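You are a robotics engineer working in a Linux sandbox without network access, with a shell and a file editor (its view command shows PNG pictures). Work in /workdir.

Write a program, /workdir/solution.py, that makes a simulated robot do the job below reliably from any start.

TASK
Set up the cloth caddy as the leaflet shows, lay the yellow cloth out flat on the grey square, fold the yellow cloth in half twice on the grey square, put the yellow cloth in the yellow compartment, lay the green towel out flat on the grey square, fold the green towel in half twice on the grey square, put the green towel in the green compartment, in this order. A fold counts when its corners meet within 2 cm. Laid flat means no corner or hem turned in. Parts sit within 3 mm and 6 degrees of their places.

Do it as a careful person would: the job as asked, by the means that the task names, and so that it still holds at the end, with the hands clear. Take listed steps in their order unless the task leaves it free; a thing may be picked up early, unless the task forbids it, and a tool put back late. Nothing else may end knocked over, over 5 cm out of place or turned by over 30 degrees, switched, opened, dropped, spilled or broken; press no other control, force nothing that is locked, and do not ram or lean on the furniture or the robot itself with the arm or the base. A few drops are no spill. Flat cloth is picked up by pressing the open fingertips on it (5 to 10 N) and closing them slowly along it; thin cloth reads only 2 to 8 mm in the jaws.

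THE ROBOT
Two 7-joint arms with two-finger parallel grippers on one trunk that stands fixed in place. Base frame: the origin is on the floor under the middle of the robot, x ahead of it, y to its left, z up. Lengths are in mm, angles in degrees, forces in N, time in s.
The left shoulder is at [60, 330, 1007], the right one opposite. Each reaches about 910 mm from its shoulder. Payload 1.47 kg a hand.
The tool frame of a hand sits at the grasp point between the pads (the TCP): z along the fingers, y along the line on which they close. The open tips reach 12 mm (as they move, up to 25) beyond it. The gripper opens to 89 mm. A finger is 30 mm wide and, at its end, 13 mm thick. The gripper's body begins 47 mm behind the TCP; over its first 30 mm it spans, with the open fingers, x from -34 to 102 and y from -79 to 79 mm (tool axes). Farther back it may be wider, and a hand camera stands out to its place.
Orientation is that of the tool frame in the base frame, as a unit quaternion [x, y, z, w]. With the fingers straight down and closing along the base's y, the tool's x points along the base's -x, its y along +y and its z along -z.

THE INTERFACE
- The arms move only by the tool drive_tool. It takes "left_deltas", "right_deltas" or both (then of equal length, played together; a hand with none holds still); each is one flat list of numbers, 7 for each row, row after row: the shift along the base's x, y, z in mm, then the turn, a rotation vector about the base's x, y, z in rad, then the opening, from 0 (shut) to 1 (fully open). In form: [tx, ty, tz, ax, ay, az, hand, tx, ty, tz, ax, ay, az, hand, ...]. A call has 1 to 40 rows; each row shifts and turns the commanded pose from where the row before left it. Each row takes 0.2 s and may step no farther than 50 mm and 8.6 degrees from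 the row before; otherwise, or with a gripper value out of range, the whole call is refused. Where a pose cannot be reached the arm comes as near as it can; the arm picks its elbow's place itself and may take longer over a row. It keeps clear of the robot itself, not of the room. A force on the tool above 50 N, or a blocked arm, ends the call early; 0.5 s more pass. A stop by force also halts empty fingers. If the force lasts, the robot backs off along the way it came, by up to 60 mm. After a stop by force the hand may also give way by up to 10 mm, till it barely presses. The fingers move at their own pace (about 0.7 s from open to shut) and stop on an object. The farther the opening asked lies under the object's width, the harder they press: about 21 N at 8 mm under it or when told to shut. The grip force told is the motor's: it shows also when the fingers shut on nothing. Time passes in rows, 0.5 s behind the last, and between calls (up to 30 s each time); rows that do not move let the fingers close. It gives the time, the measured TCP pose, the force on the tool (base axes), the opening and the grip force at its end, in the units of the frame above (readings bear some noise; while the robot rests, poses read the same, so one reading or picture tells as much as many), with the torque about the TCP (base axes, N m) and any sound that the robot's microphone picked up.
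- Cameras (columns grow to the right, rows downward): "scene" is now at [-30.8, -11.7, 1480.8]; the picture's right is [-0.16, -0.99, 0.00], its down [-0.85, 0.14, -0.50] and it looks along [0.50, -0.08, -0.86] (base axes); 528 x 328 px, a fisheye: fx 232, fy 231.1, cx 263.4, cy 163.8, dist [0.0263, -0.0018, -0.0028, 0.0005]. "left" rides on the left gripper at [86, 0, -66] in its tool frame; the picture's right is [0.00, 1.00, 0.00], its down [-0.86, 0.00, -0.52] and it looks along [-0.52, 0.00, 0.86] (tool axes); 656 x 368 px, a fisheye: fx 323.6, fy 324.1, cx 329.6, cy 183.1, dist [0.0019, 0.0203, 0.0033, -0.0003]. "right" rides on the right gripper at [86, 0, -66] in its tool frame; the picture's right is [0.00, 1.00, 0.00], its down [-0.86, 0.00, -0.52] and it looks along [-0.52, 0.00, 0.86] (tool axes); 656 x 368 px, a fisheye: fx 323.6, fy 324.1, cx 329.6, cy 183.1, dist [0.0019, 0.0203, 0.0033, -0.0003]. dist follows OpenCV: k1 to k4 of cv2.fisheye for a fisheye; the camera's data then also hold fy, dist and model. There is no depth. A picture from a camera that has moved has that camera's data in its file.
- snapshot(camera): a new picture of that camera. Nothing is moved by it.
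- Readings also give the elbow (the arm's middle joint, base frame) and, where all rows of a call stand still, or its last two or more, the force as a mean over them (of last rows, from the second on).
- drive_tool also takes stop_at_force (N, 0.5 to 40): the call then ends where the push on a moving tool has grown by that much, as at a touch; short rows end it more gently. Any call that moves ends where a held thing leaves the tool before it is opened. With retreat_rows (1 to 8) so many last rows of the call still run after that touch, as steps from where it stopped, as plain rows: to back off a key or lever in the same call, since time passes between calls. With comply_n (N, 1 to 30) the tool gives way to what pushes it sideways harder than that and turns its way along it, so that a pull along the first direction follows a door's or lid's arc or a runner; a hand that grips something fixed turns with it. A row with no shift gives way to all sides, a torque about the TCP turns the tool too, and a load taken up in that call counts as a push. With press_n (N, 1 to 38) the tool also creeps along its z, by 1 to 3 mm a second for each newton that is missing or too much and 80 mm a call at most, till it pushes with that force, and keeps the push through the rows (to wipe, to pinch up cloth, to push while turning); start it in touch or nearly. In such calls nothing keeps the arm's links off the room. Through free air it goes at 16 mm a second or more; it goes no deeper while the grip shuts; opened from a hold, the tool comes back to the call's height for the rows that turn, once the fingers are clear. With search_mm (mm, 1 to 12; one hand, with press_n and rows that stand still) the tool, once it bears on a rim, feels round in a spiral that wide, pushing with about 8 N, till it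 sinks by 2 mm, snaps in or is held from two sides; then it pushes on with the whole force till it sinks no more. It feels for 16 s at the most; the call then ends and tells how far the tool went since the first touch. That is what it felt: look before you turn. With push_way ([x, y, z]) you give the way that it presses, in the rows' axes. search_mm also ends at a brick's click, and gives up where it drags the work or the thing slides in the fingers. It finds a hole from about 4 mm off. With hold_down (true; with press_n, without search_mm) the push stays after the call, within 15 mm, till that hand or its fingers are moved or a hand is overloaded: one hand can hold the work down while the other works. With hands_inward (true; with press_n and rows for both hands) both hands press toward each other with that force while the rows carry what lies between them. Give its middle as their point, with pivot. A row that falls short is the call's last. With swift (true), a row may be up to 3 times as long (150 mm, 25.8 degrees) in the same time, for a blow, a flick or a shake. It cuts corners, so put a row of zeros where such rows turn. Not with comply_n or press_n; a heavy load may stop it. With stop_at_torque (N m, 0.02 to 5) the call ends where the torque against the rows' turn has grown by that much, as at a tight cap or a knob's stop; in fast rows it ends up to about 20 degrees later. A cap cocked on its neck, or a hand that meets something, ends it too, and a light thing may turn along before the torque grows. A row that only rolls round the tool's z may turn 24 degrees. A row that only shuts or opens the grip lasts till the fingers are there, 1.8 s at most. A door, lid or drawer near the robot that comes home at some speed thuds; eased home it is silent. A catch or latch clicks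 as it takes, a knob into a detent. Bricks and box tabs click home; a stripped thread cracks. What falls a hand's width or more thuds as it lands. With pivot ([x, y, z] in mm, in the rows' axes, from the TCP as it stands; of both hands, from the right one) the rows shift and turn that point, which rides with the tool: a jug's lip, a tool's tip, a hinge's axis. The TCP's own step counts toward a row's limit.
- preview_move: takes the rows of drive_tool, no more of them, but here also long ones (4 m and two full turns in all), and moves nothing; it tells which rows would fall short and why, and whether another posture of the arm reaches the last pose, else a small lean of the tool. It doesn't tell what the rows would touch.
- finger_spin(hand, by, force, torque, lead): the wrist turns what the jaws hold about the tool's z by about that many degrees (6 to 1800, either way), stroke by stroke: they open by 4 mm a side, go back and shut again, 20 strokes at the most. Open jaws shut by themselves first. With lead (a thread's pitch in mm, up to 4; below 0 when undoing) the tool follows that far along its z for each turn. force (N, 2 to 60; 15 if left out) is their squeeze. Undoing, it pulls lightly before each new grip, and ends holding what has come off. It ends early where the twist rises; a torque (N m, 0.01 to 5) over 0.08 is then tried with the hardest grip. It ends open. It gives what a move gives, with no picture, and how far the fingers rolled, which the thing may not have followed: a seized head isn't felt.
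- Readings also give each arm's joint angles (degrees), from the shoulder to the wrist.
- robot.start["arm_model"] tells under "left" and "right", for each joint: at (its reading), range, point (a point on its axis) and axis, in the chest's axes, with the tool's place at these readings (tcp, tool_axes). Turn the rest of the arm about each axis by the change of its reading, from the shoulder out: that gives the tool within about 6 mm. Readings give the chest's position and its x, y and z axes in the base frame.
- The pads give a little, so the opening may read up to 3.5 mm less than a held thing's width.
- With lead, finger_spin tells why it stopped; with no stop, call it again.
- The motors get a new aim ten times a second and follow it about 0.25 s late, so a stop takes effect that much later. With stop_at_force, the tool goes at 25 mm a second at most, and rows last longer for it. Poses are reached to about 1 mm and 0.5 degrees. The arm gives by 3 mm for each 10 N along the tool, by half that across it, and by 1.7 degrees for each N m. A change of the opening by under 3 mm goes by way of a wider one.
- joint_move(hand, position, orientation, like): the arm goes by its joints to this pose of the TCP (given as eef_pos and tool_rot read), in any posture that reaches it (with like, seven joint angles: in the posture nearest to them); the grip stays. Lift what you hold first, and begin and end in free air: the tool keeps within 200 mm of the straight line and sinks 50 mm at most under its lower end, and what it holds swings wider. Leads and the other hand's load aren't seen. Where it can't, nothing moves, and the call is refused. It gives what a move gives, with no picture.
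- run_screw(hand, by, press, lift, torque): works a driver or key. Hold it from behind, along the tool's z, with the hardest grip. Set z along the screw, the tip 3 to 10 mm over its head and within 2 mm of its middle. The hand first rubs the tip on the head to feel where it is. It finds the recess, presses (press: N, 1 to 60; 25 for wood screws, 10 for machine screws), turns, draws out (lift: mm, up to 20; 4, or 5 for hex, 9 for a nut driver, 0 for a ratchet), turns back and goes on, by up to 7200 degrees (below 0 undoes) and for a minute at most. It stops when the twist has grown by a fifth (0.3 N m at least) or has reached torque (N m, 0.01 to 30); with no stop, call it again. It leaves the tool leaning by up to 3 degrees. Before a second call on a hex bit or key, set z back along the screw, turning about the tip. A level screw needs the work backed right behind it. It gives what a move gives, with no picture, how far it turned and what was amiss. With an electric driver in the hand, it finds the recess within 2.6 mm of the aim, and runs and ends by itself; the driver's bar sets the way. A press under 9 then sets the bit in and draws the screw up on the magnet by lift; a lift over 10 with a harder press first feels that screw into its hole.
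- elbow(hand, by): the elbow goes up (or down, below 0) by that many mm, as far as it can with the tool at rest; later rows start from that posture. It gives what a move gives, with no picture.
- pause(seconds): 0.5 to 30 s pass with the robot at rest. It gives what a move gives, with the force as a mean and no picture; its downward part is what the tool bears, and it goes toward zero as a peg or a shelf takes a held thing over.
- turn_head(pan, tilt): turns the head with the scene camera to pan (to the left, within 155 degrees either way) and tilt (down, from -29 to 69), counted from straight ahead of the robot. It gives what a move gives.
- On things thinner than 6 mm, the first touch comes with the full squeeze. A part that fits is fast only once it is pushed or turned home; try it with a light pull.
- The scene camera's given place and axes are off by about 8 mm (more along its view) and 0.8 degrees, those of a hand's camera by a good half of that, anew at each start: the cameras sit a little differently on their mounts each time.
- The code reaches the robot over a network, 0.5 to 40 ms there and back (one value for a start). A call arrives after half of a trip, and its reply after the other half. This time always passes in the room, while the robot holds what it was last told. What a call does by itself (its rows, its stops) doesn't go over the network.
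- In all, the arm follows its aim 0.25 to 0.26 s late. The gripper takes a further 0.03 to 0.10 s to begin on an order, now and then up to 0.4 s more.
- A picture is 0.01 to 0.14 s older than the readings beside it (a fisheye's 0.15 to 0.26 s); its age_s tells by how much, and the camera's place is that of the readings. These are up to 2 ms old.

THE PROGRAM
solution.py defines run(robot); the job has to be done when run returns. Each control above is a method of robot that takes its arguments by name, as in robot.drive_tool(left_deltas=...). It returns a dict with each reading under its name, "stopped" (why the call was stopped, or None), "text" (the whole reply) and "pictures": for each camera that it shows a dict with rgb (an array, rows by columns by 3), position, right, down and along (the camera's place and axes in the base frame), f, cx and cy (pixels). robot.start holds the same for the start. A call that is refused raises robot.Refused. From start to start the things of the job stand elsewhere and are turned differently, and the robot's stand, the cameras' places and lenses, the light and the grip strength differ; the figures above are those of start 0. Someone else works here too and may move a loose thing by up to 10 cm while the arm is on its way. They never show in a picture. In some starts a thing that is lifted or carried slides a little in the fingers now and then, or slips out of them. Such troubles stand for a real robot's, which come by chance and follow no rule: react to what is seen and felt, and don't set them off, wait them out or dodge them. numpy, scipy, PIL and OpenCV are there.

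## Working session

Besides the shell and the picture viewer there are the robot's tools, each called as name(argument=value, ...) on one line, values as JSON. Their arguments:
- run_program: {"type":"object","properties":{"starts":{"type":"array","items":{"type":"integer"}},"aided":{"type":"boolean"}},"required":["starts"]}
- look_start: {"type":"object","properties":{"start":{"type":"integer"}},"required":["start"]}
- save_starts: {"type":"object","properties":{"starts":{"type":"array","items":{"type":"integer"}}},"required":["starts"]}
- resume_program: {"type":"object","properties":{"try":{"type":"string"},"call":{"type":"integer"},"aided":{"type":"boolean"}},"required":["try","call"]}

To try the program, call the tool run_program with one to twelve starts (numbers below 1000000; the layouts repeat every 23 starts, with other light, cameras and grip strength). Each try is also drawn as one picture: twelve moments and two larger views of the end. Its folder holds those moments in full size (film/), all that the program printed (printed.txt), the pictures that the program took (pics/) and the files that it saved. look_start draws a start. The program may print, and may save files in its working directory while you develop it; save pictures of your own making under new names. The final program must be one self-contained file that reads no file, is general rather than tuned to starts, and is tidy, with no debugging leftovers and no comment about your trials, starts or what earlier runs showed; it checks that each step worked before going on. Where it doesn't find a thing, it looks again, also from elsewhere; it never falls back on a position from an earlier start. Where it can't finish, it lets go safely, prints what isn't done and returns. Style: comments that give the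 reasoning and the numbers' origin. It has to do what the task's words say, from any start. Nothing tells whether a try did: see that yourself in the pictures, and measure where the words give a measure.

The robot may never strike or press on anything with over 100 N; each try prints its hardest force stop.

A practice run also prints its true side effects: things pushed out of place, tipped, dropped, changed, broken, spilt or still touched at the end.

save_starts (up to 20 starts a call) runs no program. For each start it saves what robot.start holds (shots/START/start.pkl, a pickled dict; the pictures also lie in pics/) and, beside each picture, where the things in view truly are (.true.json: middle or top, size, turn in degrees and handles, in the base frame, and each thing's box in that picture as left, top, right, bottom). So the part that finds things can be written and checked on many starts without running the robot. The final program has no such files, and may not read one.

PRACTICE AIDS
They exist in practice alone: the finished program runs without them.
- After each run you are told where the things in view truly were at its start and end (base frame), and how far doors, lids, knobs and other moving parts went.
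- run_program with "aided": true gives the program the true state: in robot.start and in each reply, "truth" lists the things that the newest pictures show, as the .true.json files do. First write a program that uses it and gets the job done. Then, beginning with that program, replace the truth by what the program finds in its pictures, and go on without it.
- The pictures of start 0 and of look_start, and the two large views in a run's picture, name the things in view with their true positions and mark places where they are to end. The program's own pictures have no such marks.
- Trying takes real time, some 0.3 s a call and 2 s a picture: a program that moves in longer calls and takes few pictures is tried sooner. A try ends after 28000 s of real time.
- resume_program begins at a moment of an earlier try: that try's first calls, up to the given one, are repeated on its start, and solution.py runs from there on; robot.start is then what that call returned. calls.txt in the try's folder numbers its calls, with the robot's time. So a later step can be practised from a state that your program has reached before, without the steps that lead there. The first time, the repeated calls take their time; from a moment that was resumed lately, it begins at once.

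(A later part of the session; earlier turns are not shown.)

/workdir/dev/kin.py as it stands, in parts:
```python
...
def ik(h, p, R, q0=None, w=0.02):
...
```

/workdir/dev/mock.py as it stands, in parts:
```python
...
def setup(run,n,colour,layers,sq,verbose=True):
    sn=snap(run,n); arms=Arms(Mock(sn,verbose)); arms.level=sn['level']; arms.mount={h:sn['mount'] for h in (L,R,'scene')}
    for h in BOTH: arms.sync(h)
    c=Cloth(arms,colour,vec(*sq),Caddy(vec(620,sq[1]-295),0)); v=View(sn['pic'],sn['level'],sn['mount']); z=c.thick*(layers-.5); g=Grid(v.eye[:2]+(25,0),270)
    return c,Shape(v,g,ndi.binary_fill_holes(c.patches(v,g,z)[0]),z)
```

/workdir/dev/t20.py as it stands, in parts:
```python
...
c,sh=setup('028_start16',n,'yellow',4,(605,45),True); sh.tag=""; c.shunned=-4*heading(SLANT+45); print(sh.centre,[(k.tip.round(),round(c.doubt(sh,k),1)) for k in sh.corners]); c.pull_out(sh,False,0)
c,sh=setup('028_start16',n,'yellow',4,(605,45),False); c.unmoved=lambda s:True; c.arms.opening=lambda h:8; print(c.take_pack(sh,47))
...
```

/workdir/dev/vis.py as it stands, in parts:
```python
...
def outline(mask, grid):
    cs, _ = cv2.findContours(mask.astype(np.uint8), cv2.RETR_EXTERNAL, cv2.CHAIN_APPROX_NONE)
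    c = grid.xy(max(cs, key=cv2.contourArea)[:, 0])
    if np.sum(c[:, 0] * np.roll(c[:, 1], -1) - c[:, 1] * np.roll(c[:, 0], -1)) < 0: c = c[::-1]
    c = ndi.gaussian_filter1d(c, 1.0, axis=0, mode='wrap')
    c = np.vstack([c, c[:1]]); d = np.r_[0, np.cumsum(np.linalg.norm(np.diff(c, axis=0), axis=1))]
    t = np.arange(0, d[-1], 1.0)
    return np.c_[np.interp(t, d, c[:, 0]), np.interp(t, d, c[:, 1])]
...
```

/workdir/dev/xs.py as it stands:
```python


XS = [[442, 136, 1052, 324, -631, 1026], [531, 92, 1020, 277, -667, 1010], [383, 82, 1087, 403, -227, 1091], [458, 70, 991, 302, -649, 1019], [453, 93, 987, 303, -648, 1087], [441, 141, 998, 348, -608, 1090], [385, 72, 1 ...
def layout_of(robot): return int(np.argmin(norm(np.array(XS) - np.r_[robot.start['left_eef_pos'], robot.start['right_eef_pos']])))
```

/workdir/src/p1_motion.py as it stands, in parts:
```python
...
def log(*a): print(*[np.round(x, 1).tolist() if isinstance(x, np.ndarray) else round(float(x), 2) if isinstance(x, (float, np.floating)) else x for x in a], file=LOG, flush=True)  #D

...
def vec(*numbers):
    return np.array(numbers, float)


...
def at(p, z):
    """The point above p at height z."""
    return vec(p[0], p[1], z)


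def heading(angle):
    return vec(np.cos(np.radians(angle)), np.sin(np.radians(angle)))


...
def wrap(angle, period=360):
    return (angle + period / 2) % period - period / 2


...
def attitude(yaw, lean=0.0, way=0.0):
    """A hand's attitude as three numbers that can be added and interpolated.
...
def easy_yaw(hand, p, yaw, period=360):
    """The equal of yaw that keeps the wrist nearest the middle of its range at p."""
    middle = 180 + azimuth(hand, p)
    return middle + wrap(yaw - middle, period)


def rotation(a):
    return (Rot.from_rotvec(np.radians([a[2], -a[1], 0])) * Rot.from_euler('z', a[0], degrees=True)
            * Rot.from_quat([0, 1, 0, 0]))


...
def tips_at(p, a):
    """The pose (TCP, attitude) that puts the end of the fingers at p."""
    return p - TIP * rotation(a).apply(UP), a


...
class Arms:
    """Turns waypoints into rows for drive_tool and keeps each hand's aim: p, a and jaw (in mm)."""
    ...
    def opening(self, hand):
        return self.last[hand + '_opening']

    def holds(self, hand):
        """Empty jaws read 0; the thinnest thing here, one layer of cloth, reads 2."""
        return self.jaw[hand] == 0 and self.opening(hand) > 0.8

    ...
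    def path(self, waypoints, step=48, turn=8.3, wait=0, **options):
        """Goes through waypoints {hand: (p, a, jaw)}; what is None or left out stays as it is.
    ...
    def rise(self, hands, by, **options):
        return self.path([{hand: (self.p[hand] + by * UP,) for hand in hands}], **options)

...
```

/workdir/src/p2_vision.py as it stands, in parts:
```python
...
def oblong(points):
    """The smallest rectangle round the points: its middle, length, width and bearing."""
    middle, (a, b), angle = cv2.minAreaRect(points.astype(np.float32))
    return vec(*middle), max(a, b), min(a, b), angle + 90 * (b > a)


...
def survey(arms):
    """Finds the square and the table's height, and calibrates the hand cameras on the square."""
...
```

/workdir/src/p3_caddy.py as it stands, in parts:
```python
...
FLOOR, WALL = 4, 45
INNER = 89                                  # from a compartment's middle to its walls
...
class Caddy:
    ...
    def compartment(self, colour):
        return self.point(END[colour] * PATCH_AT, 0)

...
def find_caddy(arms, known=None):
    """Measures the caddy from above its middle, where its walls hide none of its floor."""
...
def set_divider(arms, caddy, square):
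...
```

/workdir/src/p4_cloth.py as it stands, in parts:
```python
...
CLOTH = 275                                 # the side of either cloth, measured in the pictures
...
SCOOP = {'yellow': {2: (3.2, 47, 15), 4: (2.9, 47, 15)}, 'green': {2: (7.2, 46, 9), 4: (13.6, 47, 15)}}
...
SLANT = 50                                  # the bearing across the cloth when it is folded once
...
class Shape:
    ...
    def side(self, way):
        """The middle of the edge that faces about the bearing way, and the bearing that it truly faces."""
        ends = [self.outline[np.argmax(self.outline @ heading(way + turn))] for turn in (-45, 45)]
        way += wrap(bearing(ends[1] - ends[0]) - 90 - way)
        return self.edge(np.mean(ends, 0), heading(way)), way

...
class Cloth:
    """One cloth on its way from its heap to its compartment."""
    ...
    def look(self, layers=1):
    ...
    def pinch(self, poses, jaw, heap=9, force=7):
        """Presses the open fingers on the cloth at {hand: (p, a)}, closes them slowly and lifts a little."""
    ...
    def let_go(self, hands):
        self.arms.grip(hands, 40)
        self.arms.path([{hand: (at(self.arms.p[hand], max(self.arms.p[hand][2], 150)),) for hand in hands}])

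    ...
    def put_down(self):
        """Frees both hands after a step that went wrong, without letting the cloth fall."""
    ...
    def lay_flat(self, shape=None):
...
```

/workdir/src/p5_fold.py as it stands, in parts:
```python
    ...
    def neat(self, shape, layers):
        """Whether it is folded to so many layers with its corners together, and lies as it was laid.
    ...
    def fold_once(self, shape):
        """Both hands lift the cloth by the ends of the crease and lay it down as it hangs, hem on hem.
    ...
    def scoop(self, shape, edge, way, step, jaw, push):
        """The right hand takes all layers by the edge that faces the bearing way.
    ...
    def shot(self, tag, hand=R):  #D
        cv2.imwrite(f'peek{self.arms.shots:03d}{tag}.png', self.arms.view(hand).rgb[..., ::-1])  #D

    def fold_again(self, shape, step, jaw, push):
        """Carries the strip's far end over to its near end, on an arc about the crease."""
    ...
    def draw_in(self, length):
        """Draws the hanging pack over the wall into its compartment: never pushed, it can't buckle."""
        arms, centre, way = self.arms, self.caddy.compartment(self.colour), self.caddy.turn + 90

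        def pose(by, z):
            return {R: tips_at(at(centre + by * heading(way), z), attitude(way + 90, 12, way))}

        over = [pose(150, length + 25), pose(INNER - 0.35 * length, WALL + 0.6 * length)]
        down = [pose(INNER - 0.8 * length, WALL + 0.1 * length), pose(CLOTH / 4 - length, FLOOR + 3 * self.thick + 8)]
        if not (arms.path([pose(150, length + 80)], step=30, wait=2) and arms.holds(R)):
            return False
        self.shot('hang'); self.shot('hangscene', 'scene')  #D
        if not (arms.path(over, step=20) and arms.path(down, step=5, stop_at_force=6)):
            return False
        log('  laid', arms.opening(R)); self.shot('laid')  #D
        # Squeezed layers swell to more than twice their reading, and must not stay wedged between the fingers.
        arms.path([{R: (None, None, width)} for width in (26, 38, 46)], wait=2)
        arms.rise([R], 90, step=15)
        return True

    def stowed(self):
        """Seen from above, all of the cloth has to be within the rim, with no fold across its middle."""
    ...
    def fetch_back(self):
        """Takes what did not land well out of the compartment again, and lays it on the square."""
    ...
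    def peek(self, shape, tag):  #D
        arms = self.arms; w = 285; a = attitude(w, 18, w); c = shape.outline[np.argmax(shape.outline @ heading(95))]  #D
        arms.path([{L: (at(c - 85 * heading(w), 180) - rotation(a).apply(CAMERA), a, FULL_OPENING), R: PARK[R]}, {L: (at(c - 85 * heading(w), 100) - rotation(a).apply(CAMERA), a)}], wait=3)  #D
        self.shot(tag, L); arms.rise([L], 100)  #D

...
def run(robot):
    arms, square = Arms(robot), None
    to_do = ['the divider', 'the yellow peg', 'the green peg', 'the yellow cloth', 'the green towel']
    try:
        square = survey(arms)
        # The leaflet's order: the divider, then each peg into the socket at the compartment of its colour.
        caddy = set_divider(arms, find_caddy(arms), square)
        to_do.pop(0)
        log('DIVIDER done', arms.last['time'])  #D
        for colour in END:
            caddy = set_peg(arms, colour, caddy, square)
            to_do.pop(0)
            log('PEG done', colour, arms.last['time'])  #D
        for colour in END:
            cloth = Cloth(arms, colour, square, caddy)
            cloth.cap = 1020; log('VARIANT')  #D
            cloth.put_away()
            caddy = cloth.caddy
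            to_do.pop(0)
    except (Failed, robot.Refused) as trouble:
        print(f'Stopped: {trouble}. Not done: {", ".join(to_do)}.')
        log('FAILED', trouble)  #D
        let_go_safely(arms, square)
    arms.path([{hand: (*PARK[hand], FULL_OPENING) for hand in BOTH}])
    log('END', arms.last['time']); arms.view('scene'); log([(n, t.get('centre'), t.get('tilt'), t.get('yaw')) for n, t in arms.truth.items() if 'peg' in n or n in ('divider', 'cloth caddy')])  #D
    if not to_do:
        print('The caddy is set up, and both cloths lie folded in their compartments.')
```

```bash
cd /workdir/src; cat > m_stow.py <<'E'


import random
def grab(c, shape, kind, jaw, push):
    arms = c.arms
    step = SCOOP[c.colour][4][0]
    if kind == 'tip':
        centre, _, _, turn = oblong(shape.outline)
        way = SLANT - 135 + wrap(turn + 45 - (SLANT - 135), 90)
        edge, half = shape.outline[np.argmax(shape.outline @ heading(way))], 95
        step *= 0.9
    else:
        (edge, way), half = shape.side(SLANT - 180), CLOTH / 4
        if kind == 'near':
            edge = shape.edge(edge + 33 * heading(way + 90) - 30 * heading(way), heading(way))
    if not c.scoop(shape, edge, way, step, jaw, push):
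        return None
    length, a = 2 * half - 12 - jaw / 2, attitude(easy_yaw(R, edge, way + 90, 180), 12, way + 180)
    peel = ((20, 55), (0.6 * length, length + 30), (0.6 * length, length + 70))
    lifted = arms.path([{R: tips_at(at(edge - (jaw - 4 + by) * heading(way), z), a)} for by, z in peel], step=20, wait=2)
    log('  lifted', arms.opening(R), 'yaw', a[0], 'way', way)
    return (length, half, way, a) if lifted and arms.holds(R) else None


def lay_on_table(c, centre, length, half, way, a, jaw):
    arms = c.arms
    def pose(by, z):
        return {R: tips_at(at(centre - by * heading(way), z), a)}
    arms.path([pose(half + 45, length + 40)], step=25, wait=2)
    c.shot('hangscene', 'scene')
    arms.path([pose(half + 20, length + 12), pose(half - 0.5 * length, 0.62 * length), pose(half - 0.85 * length, 0.3 * length)], step=20)
    arms.path([pose(half - length, 3 * c.thick + 8)], step=5)
    arms.path([{R: (None, None, width)} for width in (26, 38, max(46, jaw - 6))], wait=2)
    arms.rise([R], 90, step=15)


def lay_in(c, length, half, way0, a, jaw, kind):
    arms, centre = c.arms, c.caddy.compartment(c.colour)
    way, wall = (c.caddy.turn + 45, INNER * 1.414) if kind == 'tip' else (c.caddy.turn + 90, INNER)
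    yaw = a[0] + wrap(way - way0 - 180)
    def pose(by, z, lean=12):
        return {R: tips_at(at(centre + by * heading(way) + (kind == 'near') * 33 * heading(way - 90), z), attitude(yaw, lean, way))}
    first, lean = (145, 28) if kind == 'tip' else (150, 12)
    over = [pose(first, length + 30, lean), pose(wall - 0.35 * length, WALL + 0.6 * length, (lean + 12) / 2)]
    down = [pose(wall - 0.8 * length, WALL + 0.1 * length), pose(half - length, FLOOR + 3 * c.thick + 8)]
    if not (arms.path([pose(first, length + 70, lean)], step=30, wait=2) and arms.holds(R)):
        return False
    c.shot('hangscene', 'scene')
    if not (arms.path(over, step=20) and arms.path(down, step=5, stop_at_force=6)):
        return False
    log('  laid', arms.opening(R)); c.shot('laid')
    arms.path([{R: (None, None, width)} for width in (26, 38, 46)], wait=2)
    arms.rise([R], 90, step=15)
    return True


def stow_experiment(robot, arms, k, colour):
    rng = random.Random(k)
    square = survey(arms)
    caddy = set_divider(arms, find_caddy(arms), square); log('DIVIDER done', arms.last['time'])
    if colour == 'green':
        y = Cloth(arms, 'yellow', square, caddy); sh = y.look(); p = sh.centre
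        if y.pinch({L: (p, attitude(180))}, 60, 60):
            arms.path([{L: (at(p, 230),)}, {L: (at(square + (-130, 480), 200),)}, {L: (at(square + (-130, 560), 80),)}])
        y.let_go([L])
    c = Cloth(arms, colour, square, caddy); c.cap = CAP = 900; log('VARIANT')
    allv = {'green': [('edge', 47, 28), ('edge', 66, 24), ('near', 50, 20), ('tip', 50, 15), ('tip', 66, 20)], 'yellow': [('tip', 47, 15), ('tip', 60, 15)]}[colour]
    combos = []; shape = None
    while arms.last['time'] < CAP:
        shape = c.lay_flat(shape)
        if not c.fold_once(shape):
            c.put_down(); shape = None; continue
        c.tag = 'fold1'; shape = c.look(2)
        if not c.neat(shape, 2): continue
        if not c.fold_again(shape, *SCOOP[colour][2]):
            log('STEP', colour, 2, False, arms.last['time']); c.put_down(); c.tag = ''; shape = None; continue
        log('STEP', colour, 2, True, arms.last['time'])
        c.tag = 'fold2'; shape = c.look(4); c.peek(shape, 'corner')
        n = 0
        while c.neat(shape, 4) and arms.last['time'] < CAP + 40:
            if not combos:
                combos = list(allv); rng.shuffle(combos)
            kind, jaw, push = combos.pop(); n += 1
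            real = n > 2 or n == 2 and rng.random() < 0.3 or arms.last['time'] > CAP - 120
            log('TRIAL', kind, jaw, push, 'real' if real else 'table', shape.tag)
            if real: c.caddy = find_caddy(arms, c.caddy)
            got = grab(c, shape, kind, jaw, push)
            if got is None:
                c.put_down()
            elif real:
                ok = lay_in(c, *got, jaw, kind) and c.stowed()
                log('RESULT', ok, arms.shots)
                if arms.last['time'] > CAP - 120: return
                c.fetch_back(); c.tag = ''; shape = None
                break
            else:
                c.place = square + (-50, 55)
                lay_on_table(c, c.place, *got, jaw)
            c.tag = 'after'; shape = c.look(4); log('RESULT', shape.tag); c.peek(shape, 'corner')
        else:
            c.shunned = -4 * heading(SLANT + 45)


def run(robot):
    arms, k = Arms(robot), layout_of(robot)
    try:
        stow_experiment(robot, arms, k, 'yellow' if k in (1, 4, 7, 21) else 'green')
    except Failed as trouble:
        log('FAILED', trouble)
    log('END', arms.last['time'])
E
../dev/mk.sh p1_motion.py p2_vision.py p3_caddy.py p4_cloth.py p5_fold.py ../dev/xs.py m_stow.py; cat ../dev/mock.py; cat ../dev/t20.py; cat ../dev/kin.py | head -70
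```

```text
import sys,glob,pickle,os,copy,numpy as np
sys.path.insert(0,'/workdir'); os.makedirs('/tmp/mock',exist_ok=True); os.chdir('/tmp/mock')
from solution import *
def snap(run,n): return pickle.load(open(glob.glob(f'/workdir/runs/{run}/snap_{n:03d}_*')[0],'rb'))
class Mock:
    class Refused(Exception): pass
    def __init__(s,sn,verbose=False): s.sn=sn; s.start=s.state=dict(sn['last']); s.v=verbose
    def snapshot(s,camera): return dict(s.state,pictures={camera:s.sn['pic']})
    def turn_head(s,**k): return s.state
    def pause(s,**k): return s.state
    def joint_move(s,**k): return s.state
    def drive_tool(s,**k):
        st=s.state=dict(s.state,stopped=None)
        for h in BOTH:
            if h+'_deltas' not in k: continue
            rows=np.reshape(k[h+'_deltas'],(-1,7)); m=3 if k.get('swift') else 1
            assert len(rows)<=40 and norm(rows[:,:3]).max()<=50*m and np.degrees(norm(rows[:,3:6]).max())<=8.6*m and 0<=rows[:,6].min() and rows[:,6].max()<=1,rows
            p=np.array(st[h+'_eef_pos'],float); r=Rot.from_quat(st[h+'_tool_rot'])
            for row in rows: p=p+row[:3]; r=Rot.from_rotvec(row[3:6])*r
            if 'stop_at_force' in k or 'press_n' in k: p[2]=max(p[2],s.sn['level']+24)
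            st[h+'_eef_pos']=p.tolist(); st[h+'_tool_rot']=r.as_quat().tolist(); st[h+'_opening']=max(rows[-1,6]*89,4); st[h+'_ft_force']=[0,0,k.get('press_n',0)]
            st['time']+=0.2*len(rows)+0.5
            if s.v: print(h,len(rows),(p-[0,0,s.sn['level']]).round(0),'tips',(p-[0,0,s.sn['level']]+TIP*r.apply(UP)).round(0),attitude_of(r,200).round(0),round(rows[-1,6]*89),{a:b for a,b in k.items() if 'deltas' not in a},'wrist',round(radius(h,p-WRIST*r.apply(UP))))
        return st
def setup(run,n,colour,layers,sq,verbose=True):
    sn=snap(run,n); arms=Arms(Mock(sn,verbose)); arms.level=sn['level']; arms.mount={h:sn['mount'] for h in (L,R,'scene')}
    for h in BOTH: arms.sync(h)
    c=Cloth(arms,colour,vec(*sq),Caddy(vec(620,sq[1]-295),0)); v=View(sn['pic'],sn['level'],sn['mount']); z=c.thick*(layers-.5); g=Grid(v.eye[:2]+(25,0),270)
    return c,Shape(v,g,ndi.binary_fill_holes(c.patches(v,g,z)[0]),z)
import sys; sys.path.insert(0,'/workdir/dev')
from mock import *
for run,n,sq in (('029_start0',24,-5),('029_start2',25,-55),('029_start2',32,-55),('029_start4',33,-55),('029_start6',25,-105),('028_start16',None,45)):
    if n is None: n=int(sorted(glob.glob(f'/workdir/runs/{run}/top*fold1.png'))[0].split('top')[-1][:3])
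    c,sh=setup(run,n,'yellow',2,(605,sq),False); c.shunned=-4*heading(SLANT)
    p=c.best_pair(sh); print(run,{h:np.round((k.tip-sh.centre)@heading(SLANT)) for h,k in p.items()},[round(radius(h,k.tip+32*k.inward)) for h,k in p.items()])
    print(c.spread(p,True), c.shunned)
    c,sh=setup(run,n,'yellow',2,(605,sq),False); c.unmoved=lambda s:True; c.arms.opening=lambda h:6; print(c.fold_again(sh,47))
n=int(sorted(glob.glob(f'/workdir/runs/028_start16/top*fold2.png'))[0].split('top')[-1][:3])
c,sh=setup('028_start16',n,'yellow',4,(605,45),True); sh.tag=""; c.shunned=-4*heading(SLANT+45); print(sh.centre,[(k.tip.round(),round(c.doubt(sh,k),1)) for k in sh.corners]); c.pull_out(sh,False,0)
c,sh=setup('028_start16',n,'yellow',4,(605,45),False); c.unmoved=lambda s:True; c.arms.opening=lambda h:8; print(c.take_pack(sh,47))
c,sh=setup('029_start1',26,'yellow',1,(605,-105),True); c.turn_over=True; print(c.spread(c.best_pair(sh),False),c.turn_over,c.shunned)
import numpy as np, pickle
from scipy.spatial.transform import Rotation as Rot
from scipy.optimize import least_squares
M = pickle.load(open('/workdir/shots/0/start.pkl','rb'))['arm_model']
def fk(h, q):
    m = M[h]; R = np.eye(3); t = np.zeros(3); pts=[]
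    for p, a, q0, qi in zip(m['point'], m['axis'], m['at'], q):
        p = np.array(p); a = np.array(a)/np.linalg.norm(a)
        pts.append(R@p+t+[0,0,1007])
        Ri = Rot.from_rotvec(a*np.radians(qi-q0)).as_matrix()
        t = R@(p-Ri@p)+t; R = R@Ri
    return R@np.array(m['tcp'])+t+[0,0,1007], R@np.array(m['tool_axes']).T, pts
def ori(yaw, lean=0, way=0):
    w = np.radians(way)
    return Rot.from_rotvec(np.radians(lean)*np.array([np.sin(w), -np.cos(w), 0]))*Rot.from_euler('z', yaw, degrees=True)*Rot.from_quat([0,1,0,0])
def ik(h, p, R, q0=None, w=0.02):
    rg = np.array(M[h]['range']); R = R.as_matrix()
    best=None
    for j7 in ([-120,0,120] if q0 is None else [q0[6]]):
        q = np.array([0,10,0,100,0,60,j7],float) if q0 is None else np.array(q0,float)
        def f(x):
            a, B, _ = fk(h, x)
            return np.r_[a-p, 200*Rot.from_matrix(B@R.T).as_rotvec(), w*x[2], w*0.3*x[4]]
        r = least_squares(f, q, bounds=(rg[:,0]+2, rg[:,1]-2))
        if best is None or r.cost<best.cost: best=r
    return np.round(best.x), round(float(np.linalg.norm(best.fun[:6])),1)
if __name__=='__main__':
    for h,p,o in [('left',(480,50,1000),(270,90,-90)),('left',(480,50,1200),(90,90,-90)),('left',(480,50,1200),(90,45,-90)),('left',(480,50,900),(270,90,-90)),
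                  ('right',(480,-50,1000),(90,90,90)),('right',(480,-50,1200),(270,90,90)),('right',(480,-50,1200),(270,45,90)),
                  ('left',(740,25,766),(180,0,0)),('left',(740,25,766),(180,30,0)),('left',(470,25,766),(180,30,180)),('left',(470,25,766),(180,50,180)),('right',(740,-85,766),(180,0,0)),
                  ('left',(790,350,766),(180,10,0)),('left',(890,350,766),(180,30,0)),('right',(780,-440,790),(180,0,0)),('right',(780,-440,790),(180,10,0)),('right',(730,-565,790),(180,0,0)),('right',(672,-680,790),(180,0,0)),('right',(724,-602,800),(180,0,0)),
                  ('right',(714,-250,780),(180,0,0)),('right',(400,-400,950),(180,0,0))]:
        print(h,p,o,*ik(h,np.array(p,float),ori(*o)))
```

```bash
cd /workdir; cat > dev/t21.py <<'E'
import sys; sys.path.insert(0,'/workdir/dev')
from mock import *
import kin
for run,n,sq in (('030_start107',65,45),('030_start106',69,-55)):
    c,sh=setup(run,n,'green',4,(605,sq),True); sh.tag=''; c.unmoved=lambda s:True; c.arms.opening=lambda h:12
    print(sh.centre, oblong(sh.outline)); got=grab(c,sh,'tip',50,15); print(got); lay_in(c,*got,50,'tip')
for sq in (45,-105):
  for by,z,lean in ((145,183,28),(145,223,28),(71,137,20),(-58,25,12)):
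    p,a=tips_at(at(vec(714,sq-295)+by*heading(45),z),attitude(135,lean,45)); print(sq,by,kin.ik('right',p+[0,0,740],rotation(a)))
c,sh=setup('030_start106',69,'green',4,(605,-55),True); sh.tag=''; c.unmoved=lambda s:True; c.arms.opening=lambda h:12
got=grab(c,sh,'near',50,15); lay_on_table(c,vec(555,0),*got,50)
print('---- flatten pack')
c,sh=setup('030_start106',69,'green',4,(605,-55),True); sh.tag=''; c.shunned=-4*heading(SLANT+45)
c.look=lambda *a: sh
c.cap=c.arms.last['time']+1
try: c.lay_flat(sh)
except Failed as e: print(e)
print('---- pair')
c,sh=setup('030_start103',40,'yellow',1,(605,-105),True); sh.tag=''
c.look=lambda *a: sh
c.cap=c.arms.last['time']+1
try: c.lay_flat(sh)
except Failed as e: print(e)
E
python3 dev/t21.py 2>&1 | cut -c1-200; cat /tmp/mock/log.txt | tail -22
```

```text
[543.87426049 111.44150406] (array([544.47033691, 109.83519745]), 146.718017578125, 139.71771240234375, 142.26313018798828)
left 11 [430. 400. 260.] tips [430. 400. 236.] [190.   0.   0.] 89 {} wrist 377
right 11 [550.  36. 111.] tips [549.  40.  87.] [187.  -1.  11.] 50 {} wrist 586
right 2 [550.  36.  56.] tips [549.  40.  32.] [187.  -1.  11.] 50 {} wrist 586
right 1 [550.  36.  24.] tips [549.  40.   0.] [187.  -1.  11.] 50 {'stop_at_force': 3} wrist 586
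right 3 [550.  36.  24.] tips [549.  40.   0.] [187.  -1.  11.] 50 {'press_n': 15, 'push_way': [0, 0, -1]} wrist 586
right 8 [548.  49.  25.] tips [547.  56.   2.] [187.  -2.  18.] 0 {'press_n': 15, 'push_way': [0, 0, -1]} wrist 577
right 2 [548.  49.  45.] tips [547.  56.  22.] [187.  -2.  18.] 0 {} wrist 577
right 15 [535. 151. 247.] tips [534. 156. 223.] [187.  -2.  12.] 0 {} wrist 640
(153.0, 95, -82.73686981201172, array([187.26313019,  -1.51711558,  11.90371204]))
right 16 [ 808. -156.  245.] tips [ 816. -147.  223.] [135.  20.  20.] 0 {} wrist 656
right 7 [ 759. -205.  160.] tips [ 764. -199.  137.] [135.  14.  14.] 0 {} wrist 631
right 36 [ 669. -295.   49.] tips [ 672. -291.   26.] [135.   8.   8.] 0 {'stop_at_force': 6} wrist 566
right 5 [ 669. -295.   49.] tips [ 672. -291.   26.] [135.   8.   8.] 46 {} wrist 566
right 6 [ 669. -295.  139.] tips [ 672. -291.  116.] [135.   8.   8.] 46 {} wrist 566
[541.1114334   10.81202326] (array([539.98754883,  10.10784912]), 148.16441345214844, 138.21815490722656, 140.56398391723633)
left 10 [430. 400. 260.] tips [430. 400. 236.] [190.   0.   0.] 89 {} wrist 377
right 10 [547. -67. 111.] tips [546. -62.  87.] [186.  -1.  11.] 50 {} wrist 534
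right 2 [547. -67.  56.] tips [546. -62.  32.] [186.  -1.  11.] 50 {} wrist 534
right 1 [547. -67.  24.] tips [546. -62.   0.] [186.  -1.  11.] 50 {'stop_at_force': 3} wrist 534
right 3 [547. -67.  24.] tips [546. -62.   0.] [186.  -1.  11.] 50 {'press_n': 15, 'push_way': [0, 0, -1]} wrist 534
right 8 [545. -54.  25.] tips [545. -46.   2.] [186.  -2.  18.] 0 {'press_n': 15, 'push_way': [0, 0, -1]} wrist 528
right 2 [545. -54.  45.] tips [545. -46.  22.] [186.  -2.  18.] 0 {} wrist 528
right 15 [536.  49. 247.] tips [535.  54. 223.] [186.  -1.  12.] 0 {} wrist 577
(153.0, 95, -84.43601608276367, array([185.56398392,  -1.16348738,  11.94346253]))
right 16 [ 808. -256.  245.] tips [ 816. -247.  223.] [135.  20.  20.] 0 {} wrist 652
right 7 [ 759. -305.  160.] tips [ 764. -299.  137.] [135.  14.  14.] 0 {} wrist 630
right 36 [ 669. -395.   49.] tips [ 672. -391.   26.] [135.   8.   8.] 0 {'stop_at_force': 6} wrist 576
right 5 [ 669. -395.   49.] tips [ 672. -391.   26.] [135.   8.   8.] 46 {} wrist 576
right 6 [ 669. -395.  139.] tips [ 672. -391.  116.] [135.   8.   8.] 46 {} wrist 576
45 145 (array([ 8., 48.,  2., 59., 19., 51., 45.]), 0.0)
45 145 (array([ 8., 48.,  1., 54., 18., 57., 47.]), 0.0)
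45 71 (array([ 6., 40.,  1., 77., 15., 48., 43.]), 0.0)
45 -58 (array([  0.,  34.,   1., 103.,  13.,  35.,  36.]), 0.0)
-105 145 (array([-4., 46.,  2., 61., 24., 56., 31.]), 0.0)
-105 145 (array([-5., 45.,  2., 56., 22., 61., 34.]), 0.0)
-105 71 (array([-7., 40.,  1., 76., 18., 53., 29.]), 0.0)
-105 -58 (array([-14.,  37.,   1.,  97.,  15.,  40.,  21.]), 0.0)
left 10 [430. 400. 260.] tips [430. 400. 236.] [190.   0.   0.] 89 {} wrist 377
right 10 [532. -51. 112.] tips [536. -47.  88.] [140.   8.  10.] 50 {} wrist 491
right 2 [532. -51.  58.] tips [536. -47.  34.] [140.   8.  10.] 50 {} wrist 491
right 1 [532. -51.  24.] tips [536. -47.   0.] [140.   8.  10.] 50 {'stop_at_force': 3} wrist 491
right 3 [532. -51.  24.] tips [536. -47.   0.] [140.   8.  10.] 50 {'press_n': 15, 'push_way': [0, 0, -1]} wrist 491
right 8 [541. -41.  25.] tips [546. -35.   2.] [140.  13.  15.] 0 {'press_n': 15, 'push_way': [0, 0, -1]} wrist 468
right 2 [541. -41.  45.] tips [546. -35.  22.] [140.  13.  15.] 0 {} wrist 468
right 12 [587.  14. 194.] tips [590.  18. 171.] [140.   8.   9.] 0 {} wrist 572
right 6 [624.  84. 164.] tips [628.  88. 141.] [140.   8.   9.] 0 {} wrist 641
right 10 [541. -17.  54.] tips [544. -13.  30.] [140.   8.   9.] 0 {} wrist 517
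right 4 [532. -28.  45.] tips [535. -24.  22.] [140.   8.   9.] 0 {} wrist 503
right 5 [532. -28.  45.] tips [535. -24.  22.] [140.   8.   9.] 46 {} wrist 503
right 6 [532. -28. 135.] tips [535. -24. 112.] [140.   8.   9.] 46 {} wrist 503
---- flatten pack
right 1 [ 430. -400.  260.] tips [ 430. -400.  236.] [170.  -0.  -0.] 89 {} wrist 377
left 12 [531.  73. 114.] tips [531.  73.  90.] [97.  0. -0.] 54 {} wrist 536
left 3 [531.  77.  33.] tips [531.  77.   9.] [97.  0. -0.] 54 {} wrist 535
left 1 [531.  77.  24.] tips [531.  77.  -0.] [97.  0. -0.] 54 {'stop_at_force': 3} wrist 535
left 6 [531.  77.  24.] tips [531.  77.  -0.] [97.  0. -0.] 0 {'press_n': 7, 'push_way': [0, 0, -1]} wrist 535
left 2 [531.  77.  40.] tips [531.  77.  16.] [97.  0. -0.] 0 {} wrist 535
right 2 [ 430. -400.  260.] tips [ 430. -400.  236.] [170.  -0.  -0.] 89 {} wrist 377
left 12 [ 560. -190.  385.] tips [ 565. -205.  366.] [ 90.  14. -38.] 0 {} wrist 556
left 12 [560. 125.  45.] tips [560. 115.  23.] [ 90.  -0. -25.] 0 {} wrist 507
right 11 [537. -55. 311.] tips [549. -55. 289.] [180.  29.  -0.] 89 {} wrist 434
right 8 [563. -53. 114.] tips [563. -53.  90.] [136.  -0.   0.] 54 {} wrist 574
right 3 [563. -53.  33.] tips [563. -53.   9.] [136.  -0.   0.] 54 {} wrist 575
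right 1 [563. -53.  24.] tips [563. -53.  -0.] [136.  -0.   0.] 54 {'stop_at_force': 3} wrist 575
right 6 [563. -53.  24.] tips [563. -53.  -0.] [136.  -0.   0.] 0 {'press_n': 7, 'push_way': [0, 0, -1]} wrist 575
right 2 [563. -53.  40.] tips [563. -53.  16.] [136.  -0.   0.] 0 {} wrist 575
left 3 [560. 125.  75.] tips [560. 122.  51.] [90. -0. -8.] 0 {} wrist 526
right 3 [563. -53.  75.] tips [563. -49.  51.] [136.  -0.   8.] 0 {} wrist 556
left 2 [559. 174.  75.] tips [559. 170.  51.] [90. -0. -8.] 0 {'stop_at_force': 2} wrist 512
right 2 [ 564. -101.   75.] tips [564. -98.  51.] [136.   0.   8.] 0 {'stop_at_force': 2} wrist 538
left 1 [559. 174.  40.] tips [559. 170.  16.] [90. -0. -8.] 0 {} wrist 512
right 1 [ 564. -101.   40.] tips [564. -98.  16.] [136.   0.   8.] 0 {} wrist 538
left 1 [559. 174.  40.] tips [559. 170.  16.] [90. -0. -8.] 40 {} wrist 512
right 1 [ 564. -101.   40.] tips [564. -98.  16.] [136.   0.   8.] 40 {} wrist 538
left 3 [559. 174. 150.] tips [559. 170. 126.] [90. -0. -8.] 40 {} wrist 512
right 3 [ 564. -101.  150.] tips [564. -98. 126.] [136.   0.   8.] 40 {} wrist 538
the green cloth could not be laid flat
---- pair
left 10 [544.  -4. 114.] tips [544.  -4.  90.] [249.  -0.   0.] 46 {} wrist 588
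right 10 [ 430. -400.  260.] tips [ 430. -400.  236.] [170.  -0.   0.] 89 {} wrist 377
left 2 [544.  -4. 114.] tips [544.  -4.  90.] [249.  -0.   0.] 46 {} wrist 588
left 3 [544.  -4.  33.] tips [544.  -4.   9.] [249.  -0.   0.] 46 {} wrist 589
left 1 [544.  -4.  24.] tips [544.  -4.  -0.] [249.  -0.   0.] 46 {'stop_at_force': 3} wrist 589
left 5 [544.  -4.  24.] tips [544.  -4.  -0.] [249.  -0.   0.] 0 {'press_n': 7, 'push_way': [0, 0, -1]} wrist 589
left 2 [544.  -4.  40.] tips [544.  -4.  16.] [249.  -0.   0.] 0 {} wrist 589
right 1 [ 430. -400.  260.] tips [ 430. -400.  236.] [170.  -0.   0.] 46 {} wrist 377
left 4 [537.  71.  60.] tips [537.  65.  36.] [228.   0. -15.] 0 {} wrist 511
right 10 [ 537. -109.  311.] tips [ 549. -109.  289.] [180.  29.  -0.] 89 {} wrist 402
right 9 [ 640. -106.  114.] tips [ 640. -106.   90.] [234.  -0.  -0.] 46 {} wrist 622
right 3 [ 640. -106.   33.] tips [ 640. -106.    9.] [234.  -0.  -0.] 46 {} wrist 622
right 1 [ 640. -106.   24.] tips [ 640. -106.   -0.] [234.  -0.  -0.] 46 {'stop_at_force': 3} wrist 622
right 5 [ 640. -106.   24.] tips [ 640. -106.   -0.] [234.  -0.  -0.] 0 {'press_n': 7, 'push_way': [0, 0, -1]} wrist 622
right 2 [ 640. -106.   40.] tips [ 640. -106.   16.] [234.  -0.  -0.] 0 {} wrist 622
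left 1 [536.  71.  75.] tips [536.  68.  51.] [228.   0.  -8.] 0 {} wrist 524
right 1 [ 640. -106.   75.] tips [ 640. -103.   51.] [234.  -0.   8.] 0 {} wrist 609
left 1 [519. 101.  75.] tips [519.  98.  51.] [228.  -0.  -8.] 0 {'stop_at_force': 2} wrist 496
right 1 [ 658. -136.   75.] tips [ 658. -133.   51.] [234.   0.   8.] 0 {'stop_at_force': 2} wrist 617
left 1 [519. 101.  40.] tips [519.  98.  16.] [228.  -0.  -8.] 0 {} wrist 496
right 1 [ 658. -136.   40.] tips [ 658. -133.   16.] [234.   0.   8.] 0 {} wrist 617
left 1 [519. 101.  40.] tips [519.  98.  16.] [228.  -0.  -8.] 40 {} wrist 496
right 1 [ 658. -136.   40.] tips [ 658. -133.   16.] [234.   0.   8.] 40 {} wrist 617
left 3 [519. 101. 150.] tips [519.  98. 126.] [228.  -0.  -8.] 40 {} wrist 496
right 3 [ 658. -136.  150.] tips [ 658. -133.  126.] [234.   0.   8.] 40 {} wrist 617
the yellow cloth could not be laid flat
  pinch right 46.0 z [24.0] [40.3] f [7] open [4] [4]
  way -1 stretched 278.0 4 4
   bears 12.24 off 0.02
  scoop 50 open 12 12
  lifted 12 yaw 187.26 way -82.74
  laid 12
   bears 12.24 off -0.02
  scoop 50 open 12 12
  lifted 12 yaw 185.56 way -84.44
  laid 12
   bears 13.6 off -0.0
  scoop 50 open 12 12
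  lifted 12 yaw 140.38 way -129.62
  pinch left 54.0 z [24.0] [40.3] f [7] open [4] [4]
  trail
  partner 002_p 3.57 246.95
  pinch right 54.0 z [24.0] [40.3] f [7] open [4] [4]
  low 275.0
  pinch left 46.0 z [24.0] [40.3] f [7] open [4] [4]
  partner 002_p 4.15 256.62
  pinch right 46.0 z [24.0] [40.3] f [7] open [4] [4]
  low 275.0
```

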